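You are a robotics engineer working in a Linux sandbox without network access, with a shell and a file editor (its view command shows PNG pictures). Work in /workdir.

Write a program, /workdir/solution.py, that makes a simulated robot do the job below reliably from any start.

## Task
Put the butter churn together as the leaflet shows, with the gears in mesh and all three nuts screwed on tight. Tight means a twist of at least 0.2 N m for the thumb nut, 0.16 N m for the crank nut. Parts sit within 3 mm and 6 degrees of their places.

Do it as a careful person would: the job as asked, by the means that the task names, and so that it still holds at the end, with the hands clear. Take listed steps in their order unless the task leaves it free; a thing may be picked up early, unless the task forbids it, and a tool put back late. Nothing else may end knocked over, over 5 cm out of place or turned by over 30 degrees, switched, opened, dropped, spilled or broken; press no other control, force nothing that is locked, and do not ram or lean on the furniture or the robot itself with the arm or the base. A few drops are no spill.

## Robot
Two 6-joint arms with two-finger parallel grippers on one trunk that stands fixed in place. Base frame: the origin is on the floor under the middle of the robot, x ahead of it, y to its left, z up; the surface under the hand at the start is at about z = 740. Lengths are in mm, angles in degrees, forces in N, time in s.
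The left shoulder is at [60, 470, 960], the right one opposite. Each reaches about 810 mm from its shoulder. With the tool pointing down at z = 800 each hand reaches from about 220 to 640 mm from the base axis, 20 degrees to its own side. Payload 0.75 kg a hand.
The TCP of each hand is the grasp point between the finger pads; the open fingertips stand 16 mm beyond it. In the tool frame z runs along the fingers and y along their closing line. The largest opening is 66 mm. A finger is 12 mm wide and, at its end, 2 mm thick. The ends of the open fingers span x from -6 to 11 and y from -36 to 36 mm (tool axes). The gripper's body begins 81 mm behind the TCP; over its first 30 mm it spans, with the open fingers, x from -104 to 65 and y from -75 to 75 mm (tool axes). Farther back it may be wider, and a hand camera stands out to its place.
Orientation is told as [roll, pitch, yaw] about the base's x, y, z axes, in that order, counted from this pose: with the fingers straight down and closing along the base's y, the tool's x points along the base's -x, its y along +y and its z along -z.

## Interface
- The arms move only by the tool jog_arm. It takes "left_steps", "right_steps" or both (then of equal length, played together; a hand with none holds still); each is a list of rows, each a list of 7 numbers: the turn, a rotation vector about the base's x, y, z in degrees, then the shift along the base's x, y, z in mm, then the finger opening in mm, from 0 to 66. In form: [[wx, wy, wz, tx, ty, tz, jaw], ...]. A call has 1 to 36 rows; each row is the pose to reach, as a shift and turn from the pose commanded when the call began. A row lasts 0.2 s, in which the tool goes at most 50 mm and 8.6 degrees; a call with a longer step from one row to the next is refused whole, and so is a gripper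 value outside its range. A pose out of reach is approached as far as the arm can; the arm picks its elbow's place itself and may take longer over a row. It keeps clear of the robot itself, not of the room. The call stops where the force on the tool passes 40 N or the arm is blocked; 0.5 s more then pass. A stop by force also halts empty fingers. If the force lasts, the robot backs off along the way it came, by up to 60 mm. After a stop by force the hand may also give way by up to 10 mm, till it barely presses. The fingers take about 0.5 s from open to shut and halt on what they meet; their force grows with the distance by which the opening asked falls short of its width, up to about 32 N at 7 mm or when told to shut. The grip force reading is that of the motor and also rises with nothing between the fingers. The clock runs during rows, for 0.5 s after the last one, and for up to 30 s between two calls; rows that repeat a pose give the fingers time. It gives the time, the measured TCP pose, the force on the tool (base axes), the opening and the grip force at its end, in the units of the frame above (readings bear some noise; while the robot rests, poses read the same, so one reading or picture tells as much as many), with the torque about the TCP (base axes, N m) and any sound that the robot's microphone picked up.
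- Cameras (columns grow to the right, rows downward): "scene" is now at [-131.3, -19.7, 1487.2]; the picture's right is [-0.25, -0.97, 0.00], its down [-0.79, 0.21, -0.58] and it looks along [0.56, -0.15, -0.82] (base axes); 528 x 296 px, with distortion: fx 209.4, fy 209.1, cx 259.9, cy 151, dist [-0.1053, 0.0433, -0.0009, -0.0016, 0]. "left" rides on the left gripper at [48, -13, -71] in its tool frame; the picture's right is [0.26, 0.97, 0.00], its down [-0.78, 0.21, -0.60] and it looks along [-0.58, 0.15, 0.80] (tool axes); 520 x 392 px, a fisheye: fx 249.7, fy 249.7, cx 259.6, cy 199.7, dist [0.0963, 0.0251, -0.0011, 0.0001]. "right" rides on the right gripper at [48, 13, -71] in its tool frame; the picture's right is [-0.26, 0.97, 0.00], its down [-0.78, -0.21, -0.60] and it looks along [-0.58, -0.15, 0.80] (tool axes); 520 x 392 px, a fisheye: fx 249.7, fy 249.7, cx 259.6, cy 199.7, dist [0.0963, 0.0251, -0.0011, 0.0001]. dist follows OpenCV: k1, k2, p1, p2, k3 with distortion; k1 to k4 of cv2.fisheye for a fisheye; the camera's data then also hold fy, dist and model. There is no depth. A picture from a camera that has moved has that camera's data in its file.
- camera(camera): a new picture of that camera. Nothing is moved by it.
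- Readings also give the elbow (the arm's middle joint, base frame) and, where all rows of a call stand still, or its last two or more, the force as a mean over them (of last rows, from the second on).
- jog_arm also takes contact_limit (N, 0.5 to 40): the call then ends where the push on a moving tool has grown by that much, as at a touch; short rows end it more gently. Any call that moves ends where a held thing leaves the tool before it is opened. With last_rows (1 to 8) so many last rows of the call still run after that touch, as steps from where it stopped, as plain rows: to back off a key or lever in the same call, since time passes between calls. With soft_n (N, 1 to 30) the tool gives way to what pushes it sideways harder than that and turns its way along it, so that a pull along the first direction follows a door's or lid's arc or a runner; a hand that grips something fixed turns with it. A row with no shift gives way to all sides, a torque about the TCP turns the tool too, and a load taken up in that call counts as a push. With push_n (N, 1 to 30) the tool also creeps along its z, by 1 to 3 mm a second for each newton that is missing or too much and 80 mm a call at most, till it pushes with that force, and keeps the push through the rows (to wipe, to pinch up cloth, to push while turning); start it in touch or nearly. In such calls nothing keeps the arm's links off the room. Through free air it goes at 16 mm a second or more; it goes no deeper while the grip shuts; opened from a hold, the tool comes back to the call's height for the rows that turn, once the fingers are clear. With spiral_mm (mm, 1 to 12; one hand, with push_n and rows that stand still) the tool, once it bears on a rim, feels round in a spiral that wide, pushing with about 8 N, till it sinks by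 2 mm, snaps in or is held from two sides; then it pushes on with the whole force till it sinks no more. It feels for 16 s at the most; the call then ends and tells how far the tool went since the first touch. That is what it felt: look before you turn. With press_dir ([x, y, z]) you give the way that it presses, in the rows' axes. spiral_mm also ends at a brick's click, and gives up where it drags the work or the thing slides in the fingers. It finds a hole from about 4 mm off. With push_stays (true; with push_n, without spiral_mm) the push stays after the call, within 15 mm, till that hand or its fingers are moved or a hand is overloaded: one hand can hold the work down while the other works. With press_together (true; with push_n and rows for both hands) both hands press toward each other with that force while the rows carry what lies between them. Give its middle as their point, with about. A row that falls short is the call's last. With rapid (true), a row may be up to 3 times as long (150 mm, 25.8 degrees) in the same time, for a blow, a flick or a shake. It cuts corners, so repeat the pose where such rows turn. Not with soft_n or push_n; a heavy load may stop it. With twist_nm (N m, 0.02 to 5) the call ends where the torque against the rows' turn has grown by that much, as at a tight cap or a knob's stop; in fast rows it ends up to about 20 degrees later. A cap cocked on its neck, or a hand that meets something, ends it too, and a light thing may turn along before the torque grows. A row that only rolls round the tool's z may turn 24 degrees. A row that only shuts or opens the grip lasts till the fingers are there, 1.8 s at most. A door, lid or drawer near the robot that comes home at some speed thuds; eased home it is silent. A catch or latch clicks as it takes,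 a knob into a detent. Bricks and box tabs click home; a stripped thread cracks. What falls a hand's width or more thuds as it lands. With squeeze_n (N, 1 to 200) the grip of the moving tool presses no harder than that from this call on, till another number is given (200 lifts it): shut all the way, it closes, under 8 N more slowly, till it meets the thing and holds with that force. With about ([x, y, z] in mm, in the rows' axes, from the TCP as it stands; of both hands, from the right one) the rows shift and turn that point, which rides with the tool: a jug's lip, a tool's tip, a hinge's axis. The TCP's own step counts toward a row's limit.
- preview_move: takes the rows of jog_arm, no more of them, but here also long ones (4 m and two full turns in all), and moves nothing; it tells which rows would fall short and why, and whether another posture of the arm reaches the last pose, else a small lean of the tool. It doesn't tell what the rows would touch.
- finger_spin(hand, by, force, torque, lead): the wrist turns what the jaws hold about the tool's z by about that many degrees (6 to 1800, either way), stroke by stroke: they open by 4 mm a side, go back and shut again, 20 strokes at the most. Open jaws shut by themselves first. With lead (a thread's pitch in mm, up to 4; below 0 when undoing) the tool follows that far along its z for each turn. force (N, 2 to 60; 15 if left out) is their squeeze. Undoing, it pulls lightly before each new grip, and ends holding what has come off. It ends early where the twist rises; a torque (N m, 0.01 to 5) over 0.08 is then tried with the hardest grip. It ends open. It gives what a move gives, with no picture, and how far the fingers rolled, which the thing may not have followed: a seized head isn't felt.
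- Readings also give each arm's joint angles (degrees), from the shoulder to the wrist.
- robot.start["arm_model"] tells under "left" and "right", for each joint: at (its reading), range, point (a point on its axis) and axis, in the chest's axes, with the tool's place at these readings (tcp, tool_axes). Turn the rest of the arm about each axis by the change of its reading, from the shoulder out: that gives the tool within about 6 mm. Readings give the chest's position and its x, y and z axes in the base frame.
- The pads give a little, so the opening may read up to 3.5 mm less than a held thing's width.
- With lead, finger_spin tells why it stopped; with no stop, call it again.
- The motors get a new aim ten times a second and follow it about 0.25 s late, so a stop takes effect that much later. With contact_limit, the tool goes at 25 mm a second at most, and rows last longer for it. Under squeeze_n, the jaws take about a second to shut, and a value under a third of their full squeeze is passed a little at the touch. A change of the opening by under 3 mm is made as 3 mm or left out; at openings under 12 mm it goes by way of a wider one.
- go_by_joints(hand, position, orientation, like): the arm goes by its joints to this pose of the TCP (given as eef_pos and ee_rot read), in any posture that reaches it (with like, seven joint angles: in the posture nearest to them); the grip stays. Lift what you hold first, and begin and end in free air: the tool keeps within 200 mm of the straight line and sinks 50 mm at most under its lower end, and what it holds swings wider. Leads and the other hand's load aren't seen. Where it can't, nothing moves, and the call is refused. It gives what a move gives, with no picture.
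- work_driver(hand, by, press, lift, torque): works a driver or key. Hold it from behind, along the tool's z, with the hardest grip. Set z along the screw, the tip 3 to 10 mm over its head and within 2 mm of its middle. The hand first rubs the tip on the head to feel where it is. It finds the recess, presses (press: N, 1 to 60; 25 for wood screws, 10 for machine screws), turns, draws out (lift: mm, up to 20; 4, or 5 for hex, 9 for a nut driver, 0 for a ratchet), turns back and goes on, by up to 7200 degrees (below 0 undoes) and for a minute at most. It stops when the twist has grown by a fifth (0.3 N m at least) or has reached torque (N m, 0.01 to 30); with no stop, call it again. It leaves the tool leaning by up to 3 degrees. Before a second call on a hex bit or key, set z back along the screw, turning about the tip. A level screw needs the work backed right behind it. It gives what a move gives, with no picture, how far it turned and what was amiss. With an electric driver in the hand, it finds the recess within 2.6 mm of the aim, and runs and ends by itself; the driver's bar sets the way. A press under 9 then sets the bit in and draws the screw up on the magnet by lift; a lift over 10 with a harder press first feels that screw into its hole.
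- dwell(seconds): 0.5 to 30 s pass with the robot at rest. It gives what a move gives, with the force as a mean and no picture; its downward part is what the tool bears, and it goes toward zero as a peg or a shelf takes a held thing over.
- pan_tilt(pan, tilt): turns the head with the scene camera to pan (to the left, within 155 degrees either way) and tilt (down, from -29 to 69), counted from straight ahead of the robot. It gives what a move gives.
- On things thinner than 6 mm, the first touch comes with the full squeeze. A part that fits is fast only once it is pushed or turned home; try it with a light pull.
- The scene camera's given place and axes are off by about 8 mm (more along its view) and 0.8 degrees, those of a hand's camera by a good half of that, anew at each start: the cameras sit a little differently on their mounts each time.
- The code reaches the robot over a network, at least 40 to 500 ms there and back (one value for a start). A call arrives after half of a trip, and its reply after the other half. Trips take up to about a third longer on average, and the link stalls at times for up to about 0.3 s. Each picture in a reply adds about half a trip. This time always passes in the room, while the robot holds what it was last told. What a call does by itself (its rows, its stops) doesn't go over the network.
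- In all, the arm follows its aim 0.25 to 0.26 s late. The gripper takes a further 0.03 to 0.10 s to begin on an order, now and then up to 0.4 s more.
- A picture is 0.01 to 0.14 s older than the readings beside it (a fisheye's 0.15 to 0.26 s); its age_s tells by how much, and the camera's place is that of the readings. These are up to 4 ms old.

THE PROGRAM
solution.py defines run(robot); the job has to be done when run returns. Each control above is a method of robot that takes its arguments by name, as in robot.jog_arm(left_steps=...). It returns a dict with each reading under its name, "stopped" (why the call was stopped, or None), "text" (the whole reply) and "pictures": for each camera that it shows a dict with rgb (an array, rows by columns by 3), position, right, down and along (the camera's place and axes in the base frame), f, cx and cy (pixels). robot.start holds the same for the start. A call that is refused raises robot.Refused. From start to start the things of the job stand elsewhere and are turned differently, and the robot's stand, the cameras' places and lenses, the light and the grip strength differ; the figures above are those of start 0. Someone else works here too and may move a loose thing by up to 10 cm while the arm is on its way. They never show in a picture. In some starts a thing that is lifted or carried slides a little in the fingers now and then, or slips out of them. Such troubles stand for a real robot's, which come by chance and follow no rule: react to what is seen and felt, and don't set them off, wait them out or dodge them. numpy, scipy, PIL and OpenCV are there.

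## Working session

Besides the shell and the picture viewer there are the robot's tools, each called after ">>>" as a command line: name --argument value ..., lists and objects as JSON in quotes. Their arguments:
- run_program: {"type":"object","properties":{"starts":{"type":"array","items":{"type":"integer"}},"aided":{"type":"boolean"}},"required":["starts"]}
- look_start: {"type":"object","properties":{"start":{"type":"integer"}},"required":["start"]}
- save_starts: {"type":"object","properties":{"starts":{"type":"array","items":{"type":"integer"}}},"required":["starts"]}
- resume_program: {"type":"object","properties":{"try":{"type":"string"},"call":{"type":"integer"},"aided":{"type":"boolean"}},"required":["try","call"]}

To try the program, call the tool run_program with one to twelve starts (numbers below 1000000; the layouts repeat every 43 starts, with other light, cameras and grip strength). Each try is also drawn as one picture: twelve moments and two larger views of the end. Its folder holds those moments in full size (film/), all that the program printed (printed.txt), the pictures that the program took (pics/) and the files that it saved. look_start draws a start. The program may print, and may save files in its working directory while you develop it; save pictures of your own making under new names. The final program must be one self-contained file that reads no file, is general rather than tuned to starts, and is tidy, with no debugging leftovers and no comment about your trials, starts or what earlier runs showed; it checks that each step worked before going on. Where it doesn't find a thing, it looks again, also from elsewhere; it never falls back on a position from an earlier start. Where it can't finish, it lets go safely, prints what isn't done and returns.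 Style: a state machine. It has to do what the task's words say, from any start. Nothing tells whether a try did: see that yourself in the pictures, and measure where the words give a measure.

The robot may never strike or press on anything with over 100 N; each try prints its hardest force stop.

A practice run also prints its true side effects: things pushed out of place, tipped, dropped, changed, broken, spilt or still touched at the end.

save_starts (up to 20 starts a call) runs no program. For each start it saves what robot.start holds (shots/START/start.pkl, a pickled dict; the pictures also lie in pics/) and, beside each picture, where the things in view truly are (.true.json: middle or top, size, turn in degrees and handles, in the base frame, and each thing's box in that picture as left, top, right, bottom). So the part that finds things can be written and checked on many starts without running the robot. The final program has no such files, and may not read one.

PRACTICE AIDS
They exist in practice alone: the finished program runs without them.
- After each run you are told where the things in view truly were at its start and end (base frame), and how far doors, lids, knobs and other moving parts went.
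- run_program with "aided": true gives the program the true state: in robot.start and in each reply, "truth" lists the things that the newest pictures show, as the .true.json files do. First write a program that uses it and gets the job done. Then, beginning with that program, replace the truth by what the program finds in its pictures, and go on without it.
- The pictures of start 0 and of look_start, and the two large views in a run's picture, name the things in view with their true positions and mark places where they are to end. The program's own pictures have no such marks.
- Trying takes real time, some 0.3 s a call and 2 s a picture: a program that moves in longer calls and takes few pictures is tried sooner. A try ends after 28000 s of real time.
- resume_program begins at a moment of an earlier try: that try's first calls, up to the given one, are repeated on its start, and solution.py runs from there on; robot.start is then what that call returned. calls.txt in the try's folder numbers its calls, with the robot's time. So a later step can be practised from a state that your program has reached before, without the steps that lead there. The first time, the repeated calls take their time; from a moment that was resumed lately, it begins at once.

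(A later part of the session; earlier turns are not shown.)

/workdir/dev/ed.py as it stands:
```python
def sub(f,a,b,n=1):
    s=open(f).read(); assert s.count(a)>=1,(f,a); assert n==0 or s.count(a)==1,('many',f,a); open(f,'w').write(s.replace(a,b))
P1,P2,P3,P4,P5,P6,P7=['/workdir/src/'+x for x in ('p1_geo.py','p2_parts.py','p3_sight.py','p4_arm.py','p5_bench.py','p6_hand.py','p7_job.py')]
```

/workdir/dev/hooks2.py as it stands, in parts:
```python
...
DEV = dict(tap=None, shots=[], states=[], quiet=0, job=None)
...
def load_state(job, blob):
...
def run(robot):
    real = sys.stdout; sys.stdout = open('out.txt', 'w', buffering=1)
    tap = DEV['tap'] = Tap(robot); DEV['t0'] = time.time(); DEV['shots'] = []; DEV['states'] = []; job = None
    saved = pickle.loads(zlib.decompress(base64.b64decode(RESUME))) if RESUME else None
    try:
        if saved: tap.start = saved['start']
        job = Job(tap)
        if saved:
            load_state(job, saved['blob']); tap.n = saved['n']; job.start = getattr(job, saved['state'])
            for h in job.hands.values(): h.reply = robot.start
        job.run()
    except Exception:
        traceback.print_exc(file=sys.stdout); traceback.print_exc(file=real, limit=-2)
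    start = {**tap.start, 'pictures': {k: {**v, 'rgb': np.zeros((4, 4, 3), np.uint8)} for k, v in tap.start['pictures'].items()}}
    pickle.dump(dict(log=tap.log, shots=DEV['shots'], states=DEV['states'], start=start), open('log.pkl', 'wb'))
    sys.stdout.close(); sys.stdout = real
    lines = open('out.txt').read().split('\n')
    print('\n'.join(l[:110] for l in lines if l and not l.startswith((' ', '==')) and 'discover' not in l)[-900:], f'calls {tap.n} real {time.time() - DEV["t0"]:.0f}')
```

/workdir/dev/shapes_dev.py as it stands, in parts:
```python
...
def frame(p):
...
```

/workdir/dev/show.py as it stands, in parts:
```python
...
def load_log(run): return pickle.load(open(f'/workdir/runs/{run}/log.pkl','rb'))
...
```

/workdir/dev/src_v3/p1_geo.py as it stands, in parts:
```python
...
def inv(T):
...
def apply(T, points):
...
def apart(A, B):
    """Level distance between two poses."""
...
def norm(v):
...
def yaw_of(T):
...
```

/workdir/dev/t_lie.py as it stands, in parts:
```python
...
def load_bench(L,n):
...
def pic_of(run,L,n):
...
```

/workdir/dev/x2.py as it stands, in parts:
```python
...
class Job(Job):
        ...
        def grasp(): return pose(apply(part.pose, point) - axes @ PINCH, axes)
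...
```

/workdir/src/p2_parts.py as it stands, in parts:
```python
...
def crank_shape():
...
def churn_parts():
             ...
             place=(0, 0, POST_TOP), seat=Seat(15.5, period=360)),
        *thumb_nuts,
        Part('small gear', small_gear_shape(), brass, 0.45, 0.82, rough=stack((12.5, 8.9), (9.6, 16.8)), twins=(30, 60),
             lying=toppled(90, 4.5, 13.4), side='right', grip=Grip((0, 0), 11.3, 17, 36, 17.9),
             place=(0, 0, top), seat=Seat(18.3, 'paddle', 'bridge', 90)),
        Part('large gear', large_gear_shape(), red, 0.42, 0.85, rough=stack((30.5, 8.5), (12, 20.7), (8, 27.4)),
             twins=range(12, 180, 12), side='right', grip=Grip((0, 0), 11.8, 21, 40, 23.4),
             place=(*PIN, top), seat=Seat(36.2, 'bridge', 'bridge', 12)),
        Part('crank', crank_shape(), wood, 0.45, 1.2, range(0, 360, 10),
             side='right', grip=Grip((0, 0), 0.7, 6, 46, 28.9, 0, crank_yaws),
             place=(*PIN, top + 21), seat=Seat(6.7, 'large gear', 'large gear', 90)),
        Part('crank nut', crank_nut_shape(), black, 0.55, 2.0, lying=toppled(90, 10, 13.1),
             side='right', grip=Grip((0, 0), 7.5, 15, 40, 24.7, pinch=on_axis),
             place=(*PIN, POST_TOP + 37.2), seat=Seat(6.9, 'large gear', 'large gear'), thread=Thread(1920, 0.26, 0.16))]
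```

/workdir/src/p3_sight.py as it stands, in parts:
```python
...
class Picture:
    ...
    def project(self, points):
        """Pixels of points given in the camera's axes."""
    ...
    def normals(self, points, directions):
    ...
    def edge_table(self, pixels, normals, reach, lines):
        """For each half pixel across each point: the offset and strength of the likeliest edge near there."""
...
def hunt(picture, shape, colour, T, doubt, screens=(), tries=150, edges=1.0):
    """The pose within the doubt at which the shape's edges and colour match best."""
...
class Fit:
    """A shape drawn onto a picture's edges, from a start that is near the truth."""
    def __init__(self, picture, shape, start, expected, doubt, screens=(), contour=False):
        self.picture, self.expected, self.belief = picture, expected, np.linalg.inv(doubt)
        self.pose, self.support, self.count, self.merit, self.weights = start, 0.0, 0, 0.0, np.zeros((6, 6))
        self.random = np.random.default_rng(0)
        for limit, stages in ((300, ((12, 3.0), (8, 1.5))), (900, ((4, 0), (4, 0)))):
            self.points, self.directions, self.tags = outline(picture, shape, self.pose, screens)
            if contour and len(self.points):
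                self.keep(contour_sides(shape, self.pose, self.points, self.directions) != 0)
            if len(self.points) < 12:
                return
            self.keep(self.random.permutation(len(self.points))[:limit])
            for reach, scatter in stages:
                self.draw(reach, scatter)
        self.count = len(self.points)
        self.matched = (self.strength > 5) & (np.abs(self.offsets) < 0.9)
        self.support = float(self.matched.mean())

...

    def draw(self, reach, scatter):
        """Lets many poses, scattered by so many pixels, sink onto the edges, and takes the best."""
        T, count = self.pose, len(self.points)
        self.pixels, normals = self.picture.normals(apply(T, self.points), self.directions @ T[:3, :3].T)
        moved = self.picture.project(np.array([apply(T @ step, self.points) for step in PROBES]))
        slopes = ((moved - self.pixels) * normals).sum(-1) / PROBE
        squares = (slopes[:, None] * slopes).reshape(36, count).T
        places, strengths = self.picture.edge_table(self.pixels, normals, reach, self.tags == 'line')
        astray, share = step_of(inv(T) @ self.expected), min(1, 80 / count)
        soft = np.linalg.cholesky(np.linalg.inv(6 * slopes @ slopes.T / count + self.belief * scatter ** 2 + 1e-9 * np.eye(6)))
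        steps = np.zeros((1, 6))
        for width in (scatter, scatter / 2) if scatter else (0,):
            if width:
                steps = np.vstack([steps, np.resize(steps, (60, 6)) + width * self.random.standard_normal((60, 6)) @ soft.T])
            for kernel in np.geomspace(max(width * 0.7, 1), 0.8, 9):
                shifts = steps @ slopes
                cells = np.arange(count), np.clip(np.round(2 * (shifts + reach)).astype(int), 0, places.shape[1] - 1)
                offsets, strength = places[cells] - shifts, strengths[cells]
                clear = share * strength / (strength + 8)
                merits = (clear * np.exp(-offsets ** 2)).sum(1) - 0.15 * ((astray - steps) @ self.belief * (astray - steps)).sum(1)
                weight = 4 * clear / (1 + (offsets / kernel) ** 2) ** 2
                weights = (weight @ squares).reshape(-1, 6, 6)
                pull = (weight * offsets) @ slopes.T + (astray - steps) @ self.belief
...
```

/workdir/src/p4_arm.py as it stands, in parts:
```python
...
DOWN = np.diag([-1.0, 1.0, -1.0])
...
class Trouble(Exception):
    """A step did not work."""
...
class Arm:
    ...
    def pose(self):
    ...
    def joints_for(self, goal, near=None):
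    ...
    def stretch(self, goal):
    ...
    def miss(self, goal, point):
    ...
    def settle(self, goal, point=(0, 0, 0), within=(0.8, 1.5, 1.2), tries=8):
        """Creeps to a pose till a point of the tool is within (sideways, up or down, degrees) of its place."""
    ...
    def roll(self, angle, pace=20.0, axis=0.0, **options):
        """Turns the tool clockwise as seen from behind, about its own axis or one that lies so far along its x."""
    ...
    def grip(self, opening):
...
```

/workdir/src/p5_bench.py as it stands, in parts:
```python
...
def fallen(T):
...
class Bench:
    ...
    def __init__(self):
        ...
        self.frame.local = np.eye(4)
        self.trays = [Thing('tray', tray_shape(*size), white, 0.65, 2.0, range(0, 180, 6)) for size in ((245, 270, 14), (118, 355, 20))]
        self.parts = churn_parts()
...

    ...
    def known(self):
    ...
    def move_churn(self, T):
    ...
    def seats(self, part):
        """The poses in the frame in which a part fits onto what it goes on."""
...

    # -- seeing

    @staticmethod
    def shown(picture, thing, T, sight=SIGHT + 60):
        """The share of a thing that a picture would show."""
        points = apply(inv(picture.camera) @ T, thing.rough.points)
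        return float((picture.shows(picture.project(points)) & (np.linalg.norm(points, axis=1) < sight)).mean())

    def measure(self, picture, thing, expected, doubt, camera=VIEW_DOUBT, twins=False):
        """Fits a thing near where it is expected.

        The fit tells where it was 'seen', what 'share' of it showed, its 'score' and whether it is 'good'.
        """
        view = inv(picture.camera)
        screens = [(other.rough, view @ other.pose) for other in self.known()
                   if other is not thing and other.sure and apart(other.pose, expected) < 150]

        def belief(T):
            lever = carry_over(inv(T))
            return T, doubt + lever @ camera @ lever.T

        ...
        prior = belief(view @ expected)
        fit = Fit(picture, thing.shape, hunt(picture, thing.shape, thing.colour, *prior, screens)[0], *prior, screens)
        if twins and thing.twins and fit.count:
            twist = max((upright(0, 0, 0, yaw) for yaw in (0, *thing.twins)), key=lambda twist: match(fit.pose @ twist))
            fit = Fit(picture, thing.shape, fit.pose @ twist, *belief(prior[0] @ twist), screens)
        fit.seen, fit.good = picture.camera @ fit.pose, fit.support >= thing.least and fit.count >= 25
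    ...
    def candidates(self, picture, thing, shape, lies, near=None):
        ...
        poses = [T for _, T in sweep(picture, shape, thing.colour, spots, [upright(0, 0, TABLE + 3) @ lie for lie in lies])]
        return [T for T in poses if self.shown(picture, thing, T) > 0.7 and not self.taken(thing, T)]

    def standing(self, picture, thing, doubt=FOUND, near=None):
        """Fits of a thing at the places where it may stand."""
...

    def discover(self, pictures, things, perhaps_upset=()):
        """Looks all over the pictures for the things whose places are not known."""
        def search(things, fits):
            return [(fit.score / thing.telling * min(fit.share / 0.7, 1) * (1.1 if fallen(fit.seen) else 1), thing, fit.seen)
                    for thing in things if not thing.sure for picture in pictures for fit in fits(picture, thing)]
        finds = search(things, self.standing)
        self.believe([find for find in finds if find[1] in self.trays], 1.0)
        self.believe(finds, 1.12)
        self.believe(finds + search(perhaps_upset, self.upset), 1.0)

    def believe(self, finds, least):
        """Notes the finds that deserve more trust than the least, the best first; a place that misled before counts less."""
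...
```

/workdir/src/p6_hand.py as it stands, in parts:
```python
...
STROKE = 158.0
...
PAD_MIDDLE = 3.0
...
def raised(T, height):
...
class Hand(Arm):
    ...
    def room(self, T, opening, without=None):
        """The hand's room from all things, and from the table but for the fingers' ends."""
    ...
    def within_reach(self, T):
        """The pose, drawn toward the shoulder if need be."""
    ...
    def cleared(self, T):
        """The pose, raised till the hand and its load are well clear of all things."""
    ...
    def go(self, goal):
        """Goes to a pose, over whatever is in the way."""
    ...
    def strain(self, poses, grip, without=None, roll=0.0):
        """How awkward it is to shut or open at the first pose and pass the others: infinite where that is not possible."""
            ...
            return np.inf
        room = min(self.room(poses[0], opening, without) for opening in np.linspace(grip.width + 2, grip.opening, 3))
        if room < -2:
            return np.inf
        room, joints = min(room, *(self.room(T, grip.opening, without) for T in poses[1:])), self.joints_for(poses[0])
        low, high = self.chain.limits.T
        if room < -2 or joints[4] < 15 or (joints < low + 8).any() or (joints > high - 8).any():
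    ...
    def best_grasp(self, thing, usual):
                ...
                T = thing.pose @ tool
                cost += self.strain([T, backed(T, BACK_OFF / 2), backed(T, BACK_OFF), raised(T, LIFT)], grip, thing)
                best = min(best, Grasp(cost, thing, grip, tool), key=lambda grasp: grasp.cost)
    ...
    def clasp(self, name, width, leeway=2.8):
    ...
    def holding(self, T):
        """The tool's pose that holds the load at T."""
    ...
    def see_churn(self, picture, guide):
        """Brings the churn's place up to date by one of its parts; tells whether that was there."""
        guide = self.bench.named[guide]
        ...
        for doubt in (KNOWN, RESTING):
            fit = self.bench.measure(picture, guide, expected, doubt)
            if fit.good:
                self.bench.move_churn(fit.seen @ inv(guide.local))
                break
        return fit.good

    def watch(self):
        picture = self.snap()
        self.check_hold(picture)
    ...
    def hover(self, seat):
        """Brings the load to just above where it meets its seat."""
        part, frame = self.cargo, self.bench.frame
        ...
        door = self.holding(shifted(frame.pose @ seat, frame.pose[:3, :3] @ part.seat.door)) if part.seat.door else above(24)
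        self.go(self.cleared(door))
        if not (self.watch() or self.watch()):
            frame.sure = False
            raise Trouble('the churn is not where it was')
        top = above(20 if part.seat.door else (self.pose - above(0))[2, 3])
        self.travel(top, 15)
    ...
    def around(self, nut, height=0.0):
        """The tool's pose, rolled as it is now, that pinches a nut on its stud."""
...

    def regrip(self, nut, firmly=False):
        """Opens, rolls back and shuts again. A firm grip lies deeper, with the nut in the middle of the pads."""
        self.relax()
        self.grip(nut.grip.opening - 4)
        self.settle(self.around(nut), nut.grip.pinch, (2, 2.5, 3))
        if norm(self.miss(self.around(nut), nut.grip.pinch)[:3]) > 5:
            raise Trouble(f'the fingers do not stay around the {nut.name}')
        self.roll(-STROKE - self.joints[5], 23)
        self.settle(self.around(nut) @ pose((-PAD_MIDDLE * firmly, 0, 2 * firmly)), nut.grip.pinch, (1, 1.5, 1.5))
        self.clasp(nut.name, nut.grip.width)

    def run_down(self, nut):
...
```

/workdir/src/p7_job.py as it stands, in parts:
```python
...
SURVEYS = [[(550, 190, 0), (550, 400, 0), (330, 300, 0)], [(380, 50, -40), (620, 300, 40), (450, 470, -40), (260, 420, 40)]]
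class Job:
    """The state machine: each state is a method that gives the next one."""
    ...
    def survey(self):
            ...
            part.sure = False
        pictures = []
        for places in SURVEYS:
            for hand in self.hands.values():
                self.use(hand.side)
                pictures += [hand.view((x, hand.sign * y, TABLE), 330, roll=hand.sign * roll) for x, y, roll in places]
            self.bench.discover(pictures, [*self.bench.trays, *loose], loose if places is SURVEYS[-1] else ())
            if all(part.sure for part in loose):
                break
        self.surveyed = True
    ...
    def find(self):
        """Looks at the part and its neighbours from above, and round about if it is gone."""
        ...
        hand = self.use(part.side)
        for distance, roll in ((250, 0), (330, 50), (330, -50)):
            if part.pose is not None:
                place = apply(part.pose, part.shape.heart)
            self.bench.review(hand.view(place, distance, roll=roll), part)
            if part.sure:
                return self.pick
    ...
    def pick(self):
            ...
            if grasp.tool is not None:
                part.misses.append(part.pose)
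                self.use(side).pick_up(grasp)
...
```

```bash
cd /workdir/dev; cat > t_tray.py <<'E'
from t_lie import *
import sys
for run in sys.argv[1:]:
    L=load_log(run); S=[x[0] for x in L['states']]; k=[i for i,x in enumerate(L['states']) if x[1]=='survey'][0]
    b=load_bench(L,S[k]); ns=[s['n'] for s in L['shots'] if S[k]<s['n']<=S[k+1]][:6]
    out=[]
    for tray in b.trays:
        o=[]
        for n in ns:
            p,s=pic_of(run,L,n)
            for f in b.standing(p,tray):
                if f.support>.5: o.append(f"{n}:{f.support:.2f}/{f.score:.2f}/{f.share:.2f}@{f.seen[0,3]:.0f},{f.seen[1,3]:.0f}")
        out.append(' '.join(o))
    print(run[4:],' || '.join(out),flush=True)
E
time python3 t_tray.py 034_start46 034_start47 034_start7 034_start13 & python3 t_tray.py 034_start16 034_start48 034_start55 031_start46; wait; grep -h -m1 discover ../runs/03[14]*/out.txt | cut -c1-70
```

```text
start16 43:0.96/2.58/0.78@513,-267 43:0.53/0.00/0.97@511,-212 || 31:0.81/2.03/0.95@591,271 31:0.54/0.00/0.99@590,354 31:0.69/1.61/0.80@592,196 33:0.81/2.15/0.75@594,272 35:0.85/2.09/0.73@587,280 35:0.62/0.00/0.94@596,209 39:0.71/1.50/0.81@691,-47
start46 31:0.61/0.00/0.85@652,329 33:0.57/0.00/0.75@525,466 41:0.56/0.00/0.78@719,-554 || 31:0.85/2.23/1.00@589,371 31:0.58/0.00/1.00@589,294 31:0.55/0.00/0.81@707,245 33:0.89/2.28/0.77@588,376 33:0.67/1.78/0.79@588,461 39:0.52/0.00/0.75@577,-116
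start48 31:0.52/0.00/0.83@667,367 31:0.58/0.00/0.69@516,259 33:0.53/0.00/0.76@508,567 39:0.98/3.13/0.70@515,-216 43:0.97/2.79/0.90@514,-218 43:0.51/0.00/0.77@512,-299 || 31:0.81/2.33/0.99@591,314 31:0.59/0.00/0.84@589,422 31:0.64/0.00/0.89@588,230 33:0.85/2.48/0.80@590,313 33:0.50/0.00/0.78@587,404 39:0.53/0.00/0.80@569,-170 41:0.53/0.00/0.76@566,-542 43:0.56/0.00/0.72@566,-269
start47 31:0.58/0.00/0.84@659,383 31:0.53/0.00/0.73@522,283 39:0.98/3.14/0.72@521,-210 41:0.55/0.00/0.76@521,-600 43:0.97/2.70/0.90@519,-208 43:0.51/0.00/0.80@517,-152 43:0.51/0.00/0.78@520,-289 || 31:0.89/2.28/1.00@584,326 31:0.62/0.00/0.94@584,253 31:0.61/0.00/0.82@580,434 31:0.60/0.00/0.85@585,174 33:0.81/2.09/0.82@585,326 33:0.60/0.00/0.72@541,640 39:0.56/0.00/0.74@695,-127 41:0.55/0.00/0.85@717,-531 41:0.61/0.00/0.74@564,-534 43:0.55/0.00/0.77@571,-259
start55 31:0.50/0.00/0.83@663,278 43:0.95/2.67/0.77@521,-310 43:0.64/0.00/0.77@519,-246 || 31:0.87/2.30/0.88@589,222 31:0.80/1.87/0.66@589,111 31:0.51/0.00/0.99@585,317 33:0.81/2.09/0.72@590,222 35:0.97/2.29/0.82@582,229 35:0.65/0.00/0.92@582,158 39:0.78/1.37/0.78@697,-85
start7 33:0.57/0.00/0.70@517,581 39:0.98/3.08/0.73@519,-212 41:0.54/0.00/0.76@570,-215 41:0.54/0.00/0.76@512,-602 43:0.97/2.78/0.93@520,-212 43:0.57/0.00/0.77@518,-277 43:0.56/0.00/0.81@521,-142 || 31:0.83/2.18/0.99@587,322 31:0.55/0.00/0.73@588,462 31:0.65/1.50/0.89@587,244 31:0.69/1.42/0.78@694,77 33:0.80/2.32/0.79@584,321 33:0.60/0.00/0.77@582,396 39:0.53/0.00/0.85@573,-166 41:0.56/0.00/0.78@712,-538 41:0.55/0.00/0.72@555,-538 43:0.57/0.00/0.72@571,-262
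start46 31:0.61/0.00/0.85@652,330 33:0.57/0.00/0.75@525,467 39:1.00/3.02/0.71@521,-159 41:0.57/0.00/0.78@718,-554 || 31:0.85/2.21/1.00@589,372 31:0.58/0.00/1.00@589,295 31:0.57/0.00/0.80@713,246 33:0.88/2.27/0.77@588,377 33:0.64/0.00/0.79@588,462 33:0.51/0.00/0.73@588,245 39:0.52/0.00/0.75@578,-114
start13 31:0.51/0.00/0.82@664,265 31:0.53/0.00/0.81@664,376 41:0.59/0.00/0.69@518,-604 43:0.94/2.72/0.94@514,-211 43:0.55/0.00/0.79@440,-217 43:0.52/0.00/0.77@513,-276 43:0.52/0.00/0.82@512,-145 || 31:0.92/1.97/0.98@588,319 31:0.61/0.00/0.79@585,423 31:0.71/1.59/0.85@587,247 33:0.81/2.10/0.77@586,316 33:0.59/0.00/0.75@586,406 39:0.51/0.00/0.81@573,-167 41:0.62/0.00/0.80@682,-538 43:0.53/0.00/0.73@558,-267
43 discover tray [ 515 -212  740] | tray [586 321 740] | jar [594 201 
43 discover tray [ 512 -220  740] | tray [596 313 740] | jar [595 193 
43 discover tray [ 515 -316  740] | tray [559 266 740] | jar [558 145 
43 discover tray [ 513 -269  740] | tray [593 272 740] | jar [594 151 
43 discover tray [ 520 -212  740] | tray [568 368 740] | jar [573 249 
43 discover tray [ 519 -215  740] | tray [592 317 740] | jar [594 198 
43 discover tray [ 515 -209  740] | tray [582 323 740] | jar [584 204 
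43 discover tray [ 514 -313  740] | tray [579 220 740] | jar [586 103 
43 discover tray [ 528 -205  740] | tray [578 377 740] | jar [577 259 
43 discover tray [ 521 -159  740] | tray [588 377 740] | jar [596 253 
43 discover tray [ 521 -307  740] | tray [586 220 740] | jar - | paddl
43 discover tray [ 520 -214  740] | tray [590 321 740] | jar [592 202 
43 discover tray [ 514 -211  740] | tray [586 316 740] | jar [594 201 
43 discover tray [ 513 -267  740] | tray [594 272 740] | jar [595 151 
43 discover tray [ 515 -209  740] | tray [582 323 740] | jar [584 204 
43 discover tray [ 521 -207  740] | tray [586 325 740] | jar [592 207 
43 discover tray - | tray [588 376 740] | jar [596 252 746] err [4.9 0
43 discover tray [ 521 -210  740] | tray [584 326 740] | jar [592 207 
43 discover tray [ 515 -216  740] | tray [590 313 740] | jar [593 195 
43 discover tray [ 517 -261  740] | tray [570 278 740] | jar [587 154 
43 discover tray [ 521 -213  740] | tray [589 322 740] | jar [593 203 
43 discover tray [ 513 -313  740] | tray [588 224 740] | jar [592 103 
43 discover tray [ 521 -310  740] | tray [589 222 740] | jar - | paddl
43 discover tray [ 519 -212  740] | tray [584 321 740] | jar [590 203 
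real	2m35.914s
user	2m34.689s
sys	0m0.242s
```

```bash
cd /workdir/dev; cat > t_job.py <<'E'
from t_lie import *
exec(open('hooks2.py').read().split('def patch')[0]) if 'def load_state' not in open('hooks.py').read() else None
class FakeRobot:
    Refused=RuntimeError
    def __init__(s,L): s.start=L['start']
def load_job(run,n,state=None):
    L=load_log(run); st=[x for x in L['states'] if x[0]<=n and (state is None or x[1]==state)][-1]
    job=Job(FakeRobot(L)); load_state(job,st[3]); return job,L
E
cat > t_x.py <<'E'
from t_job import *
for run,n in (('034_start51',225),('034_start48',191)):
    job,L=load_job(run,n,'put_on'); h=job.hand; part=h.cargo; b=job.bench
    for seat in b.seats(part)[::1]:
        P=[h.holding(raised(b.frame.pose@seat,z)) for z in (0,83)]
        s=h.strain(P,part.grip)
        if s<4: print(round(yaw_of(P[0]@pose(axes=DOWN))),round(s,2),np.round(h.joints_for(P[0])[3:]),round(h.room(P[0],44),1),round(h.room(P[0],25),1),round(h.stretch(P[0])),end=' | ')
    print()
E
python3 t_x.py; cat lib.py | head -12
```

```text
-58 2.91 [-2. 64.  8.] 6.9 2.5 543 | -48 2.93 [-4. 65. 19.] 6.9 2.7 545 | -38 2.47 [-6. 66. 30.] 6.9 3.5 547 | -28 1.81 [-7. 68. 41.] 6.9 4.6 550 | -18 1.23 [-8. 70. 52.] 6.9 5.5 554 | -8 1.98 [-9. 72. 62.] 6.9 4.8 559 | -128 3.11 [  9.  73. -68.] 6.9 3.5 561 | -118 2.09 [  8.  71. -58.] 6.9 4.6 556 | -108 1.16 [  7.  68. -48.] 6.9 5.5 552 | -98 1.56 [  6.  66. -37.] 6.9 4.8 548 | -88 2.7 [  4.  65. -26.] 6.9 3.2 545 | -78 2.81 [  2.  64. -15.] 6.9 2.8 544 | -68 2.97 [ 0. 64. -3.] 6.9 2.4 543 | 
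-81 2.34 [  2.  67. -17.] 6.1 3.4 544 | -71 0.88 [ 0. 66. -6.] 6.1 5.0 543 | -61 0.69 [-2. 66.  6.] 6.1 5.3 542 | -51 2.1 [-4. 67. 17.] 6.1 3.7 543 | -41 2.79 [-5. 68. 28.] 6.1 3.1 545 | -31 3.44 [-7. 69. 39.] 6.1 2.5 547 | -21 3.51 [-8. 71. 49.] 6.1 2.6 551 | -1 3.79 [-10.  76.  70.] 6.1 2.7 559 | -131 3.49 [  8.  77. -70.] 6.1 3.1 562 | -121 3.79 [  8.  74. -60.] 6.1 2.5 557 | -111 3.51 [  7.  72. -49.] 6.1 2.6 553 | -101 3.79 [  5.  70. -39.] 6.1 2.1 549 | -91 3.09 [  4.  68. -28.] 6.1 2.7 546 | 
# dev: loads the source modules into one namespace
import glob, pickle, os, sys, json
for _f in sorted(glob.glob('/workdir/src/p[1-9]*.py')): exec(compile(open(_f).read(), _f, 'exec'))
from PIL import Image, ImageDraw
np.set_printoptions(suppress=True, linewidth=200, precision=2)
def draw(pic, items, sc=2, box=None):
    im = Image.fromarray(pic.rgb).resize((pic.size[0]*sc, pic.size[1]*sc), Image.BICUBIC); d = ImageDraw.Draw(im)
    for uv, col in items:
        for u, v in (uv+.5)*sc-.5: d.rectangle((u-.5, v-.5, u+.5, v+.5), fill=col)
    if box is not None: im = im.crop([int(x*sc) for x in box])
    return im.rotate(180)
def grid(ims, cols, out='/workdir/pics/m.png'):
```

```bash
cd /workdir/dev; python3 - <<'E'
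from ed import *
sub(P6, """        room = min(self.room(poses[0], opening, without) for opening in np.linspace(grip.width + 2, grip.opening, 3))
        if room < -2:
            return np.inf
        room, joints = min(room, *(self.room(T, grip.opening, without) for T in poses[1:])), self.joints_for(poses[0])
""", """        shutting = min(self.room(poses[0], opening, without) for opening in (grip.width + 2, (grip.width + grip.opening) / 2))
        if shutting < -2:
            return np.inf
        room, joints = min(shutting + 4, *(self.room(T, grip.opening, without) for T in poses)), self.joints_for(poses[0])
""")
sub(P6, """            fit = self.bench.measure(picture, guide, expected, doubt)
            if fit.good:
                self.bench.move_churn(fit.seen @ inv(guide.local))
                break
        return fit.good
""", """            fit = self.bench.measure(picture, guide, expected, doubt)
            if guide is self.bench.frame and fit.share < 0.2:
                break
            if fit.good:
                self.bench.move_churn(fit.seen @ inv(guide.local))
                return True
        return False
""")
sub(P6, """        self.go(self.cleared(door))
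        if not (self.watch() or self.watch()):
            frame.sure = False
            raise Trouble('the churn is not where it was')
""", """        for aside in (0, 100, -100):
            self.go(self.cleared(self.within_reach(door @ pose((0, aside, 0)))))
            if self.watch():
                break
        else:
            frame.sure = False
            raise Trouble('the churn is not where it was')
        if aside:
            self.go(self.cleared(door))
""")
sub(P6, '''"""Brings the load to just above where it meets its seat."""''', '''"""Brings the load to just above where it meets its seat; where it hides the churn, the camera looks from the side."""''')
sub(P6, '''by one of its parts; tells whether that was there."""''', '''by one of its parts; tells whether enough of that showed."""''')
sub(P6, """        self.settle(self.around(nut), nut.grip.pinch, (2, 2.5, 3))
        if norm(self.miss(self.around(nut), nut.grip.pinch)[:3]) > 5:
            raise Trouble(f'the fingers do not stay around the {nut.name}')
        self.roll(-STROKE - self.joints[5], 23)
        self.settle(self.around(nut) @ pose((-PAD_MIDDLE * firmly, 0, 2 * firmly)), nut.grip.pinch, (1, 1.5, 1.5))
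        self.clasp(nut.name, nut.grip.width)
""", """        self.settle(self.around(nut, 4), nut.grip.pinch, (2, 2.5, 3))
        self.check_around(nut, 5)
        self.roll(-STROKE - self.joints[5], 23)
        self.check_around(nut, 10)
        self.settle(self.around(nut) @ pose((-PAD_MIDDLE * firmly, 0, 2 * firmly)), nut.grip.pinch, (1, 1.5, 1.5))
        self.clasp(nut.name, nut.grip.width)
""")
sub(P6, """    def regrip(self, nut, firmly=False):
        \"\"\"Opens, rolls back and shuts again.""", """    def check_around(self, nut, leeway):
        if norm(self.miss(self.around(nut), nut.grip.pinch)[:2]) > leeway:
            raise Trouble(f'the fingers do not stay around the {nut.name}')

    def regrip(self, nut, firmly=False):
        \"\"\"Opens, rolls back well above the bridge and shuts again.""")
sub(P6, """                cost += self.strain([T, backed""", """                cost += 2 * sum(apart(thing.pose, U) < 20 and abs(U[:3, 1] @ T[:3, 1]) > 0.75 for U in thing.misses)
                cost += self.strain([T, backed""")
sub(P7, "part.misses.append(part.pose)", "part.misses.append(pose(part.pose[:3, 3], (part.pose @ grasp.tool)[:3, :3]))")
sub(P5, """        fit = Fit(picture, thing.shape, hunt(picture, thing.shape, thing.colour, *prior, screens)[0], *prior, screens)
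""", """        fit = Fit(picture, thing.shape, hunt(picture, thing.shape, thing.colour, *prior, screens)[0], *prior, screens)
        if abs(fit.support - thing.least) < 0.15:
            fit = max(fit, Fit(picture, thing.shape, prior[0], *prior, screens), key=lambda fit: fit.merit)
""")
sub(P2, "crank_shape(), wood, 0.45, 1.2", "crank_shape(), wood, 0.4, 1.15")
sub(P5, "white, 0.65, 2.0,", "white, 0.65, 1.9,")
sub(P5, "self.shown(picture, thing, T) > 0.7 and", "self.shown(picture, thing, T) > (0.5 if thing in self.trays else 0.7) and")
E
grep -n "self.picture" ../src/p3_sight.py; grep -n "fit\.\(picture\|points\|matched\|pixels\|tags\)" ../src/*.py; sed -n 300,330p ../src/p4_arm.py; grep -n "def apart" -A3 ../src/p1_geo.py
```

```text
213:        self.picture, self.expected, self.belief = picture, expected, np.linalg.inv(doubt)
235:        self.pixels, normals = self.picture.normals(apply(T, self.points), self.directions @ T[:3, :3].T)
236:        moved = self.picture.project(np.array([apply(T @ step, self.points) for step in PROBES]))
239:        places, strengths = self.picture.edge_table(self.pixels, normals, reach, self.tags == 'line')

def calibrate(arms, sightings, marks):
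    """Finds the arms' joint errors and the frame's places that best explain all sightings of the frame.

    A sighting is (arm, joints, fit, index of the frame's place); a mark is (x, y, yaw) of such a place.
    """
    deviation = np.r_[np.tile([3.0] * 6 + [1.0] * 2, len(arms)), np.tile([200.0, 200, 60], len(marks))]
    expected = np.r_[np.zeros(8 * len(arms)), np.ravel(marks)]
    state = np.r_[np.ravel([arm.errors for arm in arms]), np.ravel(marks)]
    for _ in range(6):
        weights, pull = np.diag(deviation ** -2), (expected - state) / deviation ** 2
        for arm, joints, fit, mark in sightings:
            index = np.r_[8 * arms.index(arm) + np.arange(8), 8 * len(arms) + 3 * mark + np.arange(3)]

            def misfit(values):
                camera = arm.chain.forward(arm.bent(joints, values[:8]))[0] @ arm.mount
                return step_of(inv(camera @ fit.pose) @ upright(values[8], values[9], TABLE, values[10]))
            error = misfit(state[index])
            J = np.array([misfit(state[index] + step) - error for step in 0.01 * np.eye(11)]).T / 0.01
            lever = carry_over(inv(fit.pose))
            trust = np.linalg.inv(np.linalg.inv(fit.weights + 1e-4 * np.eye(6)) + lever @ ARM_DOUBT @ lever.T)
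            fit.misfit = float(error @ trust @ error)
            trust = trust / np.sqrt(1 + fit.misfit / 20)
            weights[np.ix_(index, index)] += J.T @ trust @ J
            pull[index] -= J.T @ trust @ error
        state = state + np.linalg.solve(weights, pull)
    for k, arm in enumerate(arms):
        arm.errors = state[8 * k:8 * k + 8]
    return state[8 * len(arms):].reshape(-1, 3)
74:def apart(A, B):
75-    """Level distance between two poses."""
76-    return norm((A - B)[:2, 3])
77-
```

```bash
cd /workdir/dev; python3 - <<'E'
from ed import *
sub(P3, "self.picture, self.expected, self.belief = picture, expected, np.linalg.inv(doubt)", "self.expected, self.belief = expected, np.linalg.inv(doubt)")
sub(P3, "self.draw(reach, scatter)", "self.draw(picture, reach, scatter)")
sub(P3, "def draw(self, reach, scatter):", "def draw(self, picture, reach, scatter):")
sub(P3, "self.picture.normals(", "picture.normals(")
sub(P3, "self.picture.project(", "picture.project(")
sub(P3, "self.picture.edge_table(", "picture.edge_table(")
sub(P5, """    def discover(self, pictures, things, perhaps_upset=()):
        \"\"\"Looks all over the pictures for the things whose places are not known.\"\"\"
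        def search(things, fits):
            return [(fit.score / thing.telling * min(fit.share / 0.7, 1) * (1.1 if fallen(fit.seen) else 1), thing, fit.seen)
                    for thing in things if not thing.sure for picture in pictures for fit in fits(picture, thing)]
        finds = search(things, self.standing)
        self.believe([find for find in finds if find[1] in self.trays], 1.0)
        self.believe(finds, 1.12)
        self.believe(finds + search(perhaps_upset, self.upset), 1.0)
""", """    @staticmethod
    def search(pictures, things, fits):
        \"\"\"The trust, thing and pose of each fit that the pictures give for things whose places are not known.\"\"\"
        finds = []
        for picture in pictures:
            finds += [(fit.score / thing.telling * min(fit.share / 0.7, 1) * (1.1 if fallen(fit.seen) else 1), thing, fit.seen)
                      for thing in things if not thing.sure for fit in fits(picture, thing)]
            picture.maps.clear()
        return finds

    def discover(self, pictures, things, perhaps_upset=(), least=1.0):
        \"\"\"Looks all over the pictures for things: first the trays, then what clearly stands upright, then the rest.\"\"\"
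        finds = self.search(pictures, things, self.standing)
        self.believe([find for find in finds if find[1] in self.trays], 1.0)
        finds = [find for find in finds if find[1] not in self.trays]
        self.believe(finds, 1.12)
        self.believe(finds + self.search(pictures, perhaps_upset, self.upset), least)
""")
sub(P7, """        pictures = []
        for places in SURVEYS:
""", """        pictures, things = [], [*self.bench.trays, *loose]
        for places, perhaps_upset, least in zip(SURVEYS, ((), loose), (1.0, 0.85)):
""")
sub(P7, """            self.bench.discover(pictures, [*self.bench.trays, *loose], loose if places is SURVEYS[-1] else ())
            if all(part.sure for part in loose):
""", """            self.bench.discover(pictures, things, perhaps_upset, least)
            if all(thing.sure for thing in things):
""")
sub(P7, """        for distance, roll in ((250, 0), (330, 50), (330, -50)):
            if part.pose is not None:
                place = apply(part.pose, part.shape.heart)
            self.bench.review""", """        place = apply(part.pose, part.shape.heart)
        for distance, roll in ((250, 0), (330, 50), (330, -50)):
            self.bench.review""")
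E
grep -n "034_start5[14]\|jar -" ../runs/03[14]*/out.txt | cut -c1-200 | head; grep -n "discover" ../runs/034_start55/out.txt | head -3 | cut -c1-300;  grep -n "see jar" ../runs/034_start55/out.txt | head -5 | cut -c1-130; /usr/bin/time -v python3 t_tray.py 034_start46 2>&1 | grep -E 'start46|Maximum res|User'
```

```text
../runs/031_start49/out.txt:13:43 discover tray [ 521 -307  740] | tray [586 220 740] | jar - | paddle [565 386 746] err [-1.  3.  0.] 0.2 | lid [588 236 746] err [-1.4  2.3  0. ] | bridge [ 593 -279 
../runs/034_start55/out.txt:13:43 discover tray [ 521 -310  740] | tray [589 222 740] | jar - | paddle [556 388 746] err [0.3 3.7 0. ] 0.3 | lid [587 236 746] err [-1.7  2.4  0. ] | bridge [ 592 -280 
13:43 discover tray [ 521 -310  740] | tray [589 222 740] | jar - | paddle [556 388 746] err [0.3 3.7 0. ] 0.3 | lid [587 236 746] err [-1.7  2.4  0. ] | bridge [ 592 -280  746] err [3.7 0.4 0. ] 0.1 | first thumb nut [ 469 -417  746] err [2.4 1.6 0. ] | second thumb nut [ 616 -406  746] err [2.9 1.
14:63 discover jar [595 104 746] err [4.2 2.5 0. ]
168:269 discover second thumb nut -
37:  125 see jar 0.72/390/1.25 by [-2.3  0.5  1.3  0.3 -0.1  7.2] err [1.9 3.2 1.3]
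41:  127 see jar 0.79/374/1.36 by [ 0.   0.5  2.5  0.2 -0.2 -6.7] err [2.  3.7 2.5]
42:  129 see jar 0.76/361/1.36 by [-0.  -0.2  0.6  0.1 -0.1  0.3] err [1.9 3.5 3.1]
45:  142 see jar* 0.78/292/1.43 by [-1.5  1.   0.7 -0.2 -0.2  1.8] err [0.5 4.8 5.5] tilt 2
46:  142 see jar* 0.77/293/1.42 by [-1.5  1.   0.7 -0.2 -0.3  2.2] err [0.6 4.8 5.5] tilt 2
```

```bash
cd /workdir/dev; python3 - <<'E'
s=open('hooks2.py').read()
s=s.replace("""f'calls {tap.n} real {time.time() - DEV["t0"]:.0f}')""","""f'calls {tap.n} cpu {time.process_time():.0f} MB {__import__("resource").getrusage(0).ru_maxrss // 1024}')""")
open('hooks2.py','w').write(s)
E
grep -c getrusage hooks2.py; python3 t_tray.py 034_start46; python3 mk.py dev "job.setbacks[job.part]>=4"
```

```text
1
start46 31:0.51/0.00/0.65@527,411 31:0.61/0.00/0.85@652,329 31:0.55/0.00/0.67@524,329 33:0.57/0.00/0.75@525,466 39:1.00/3.00/0.71@519,-160 41:0.56/0.00/0.78@719,-554 41:0.64/0.00/0.67@459,-566 43:0.90/2.26/0.73@513,-158 || 31:0.85/2.23/1.00@589,371 31:0.76/2.01/0.66@589,493 31:0.58/0.00/1.00@589,294 33:0.89/2.28/0.77@588,376 33:0.68/1.78/0.79@588,461 35:0.68/1.67/0.65@569,378 39:0.52/0.00/0.75@577,-116 39:0.57/0.00/0.58@458,-234 43:0.54/0.00/0.79@570,-116 43:0.53/0.00/0.51@446,-117
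2261 lines
```

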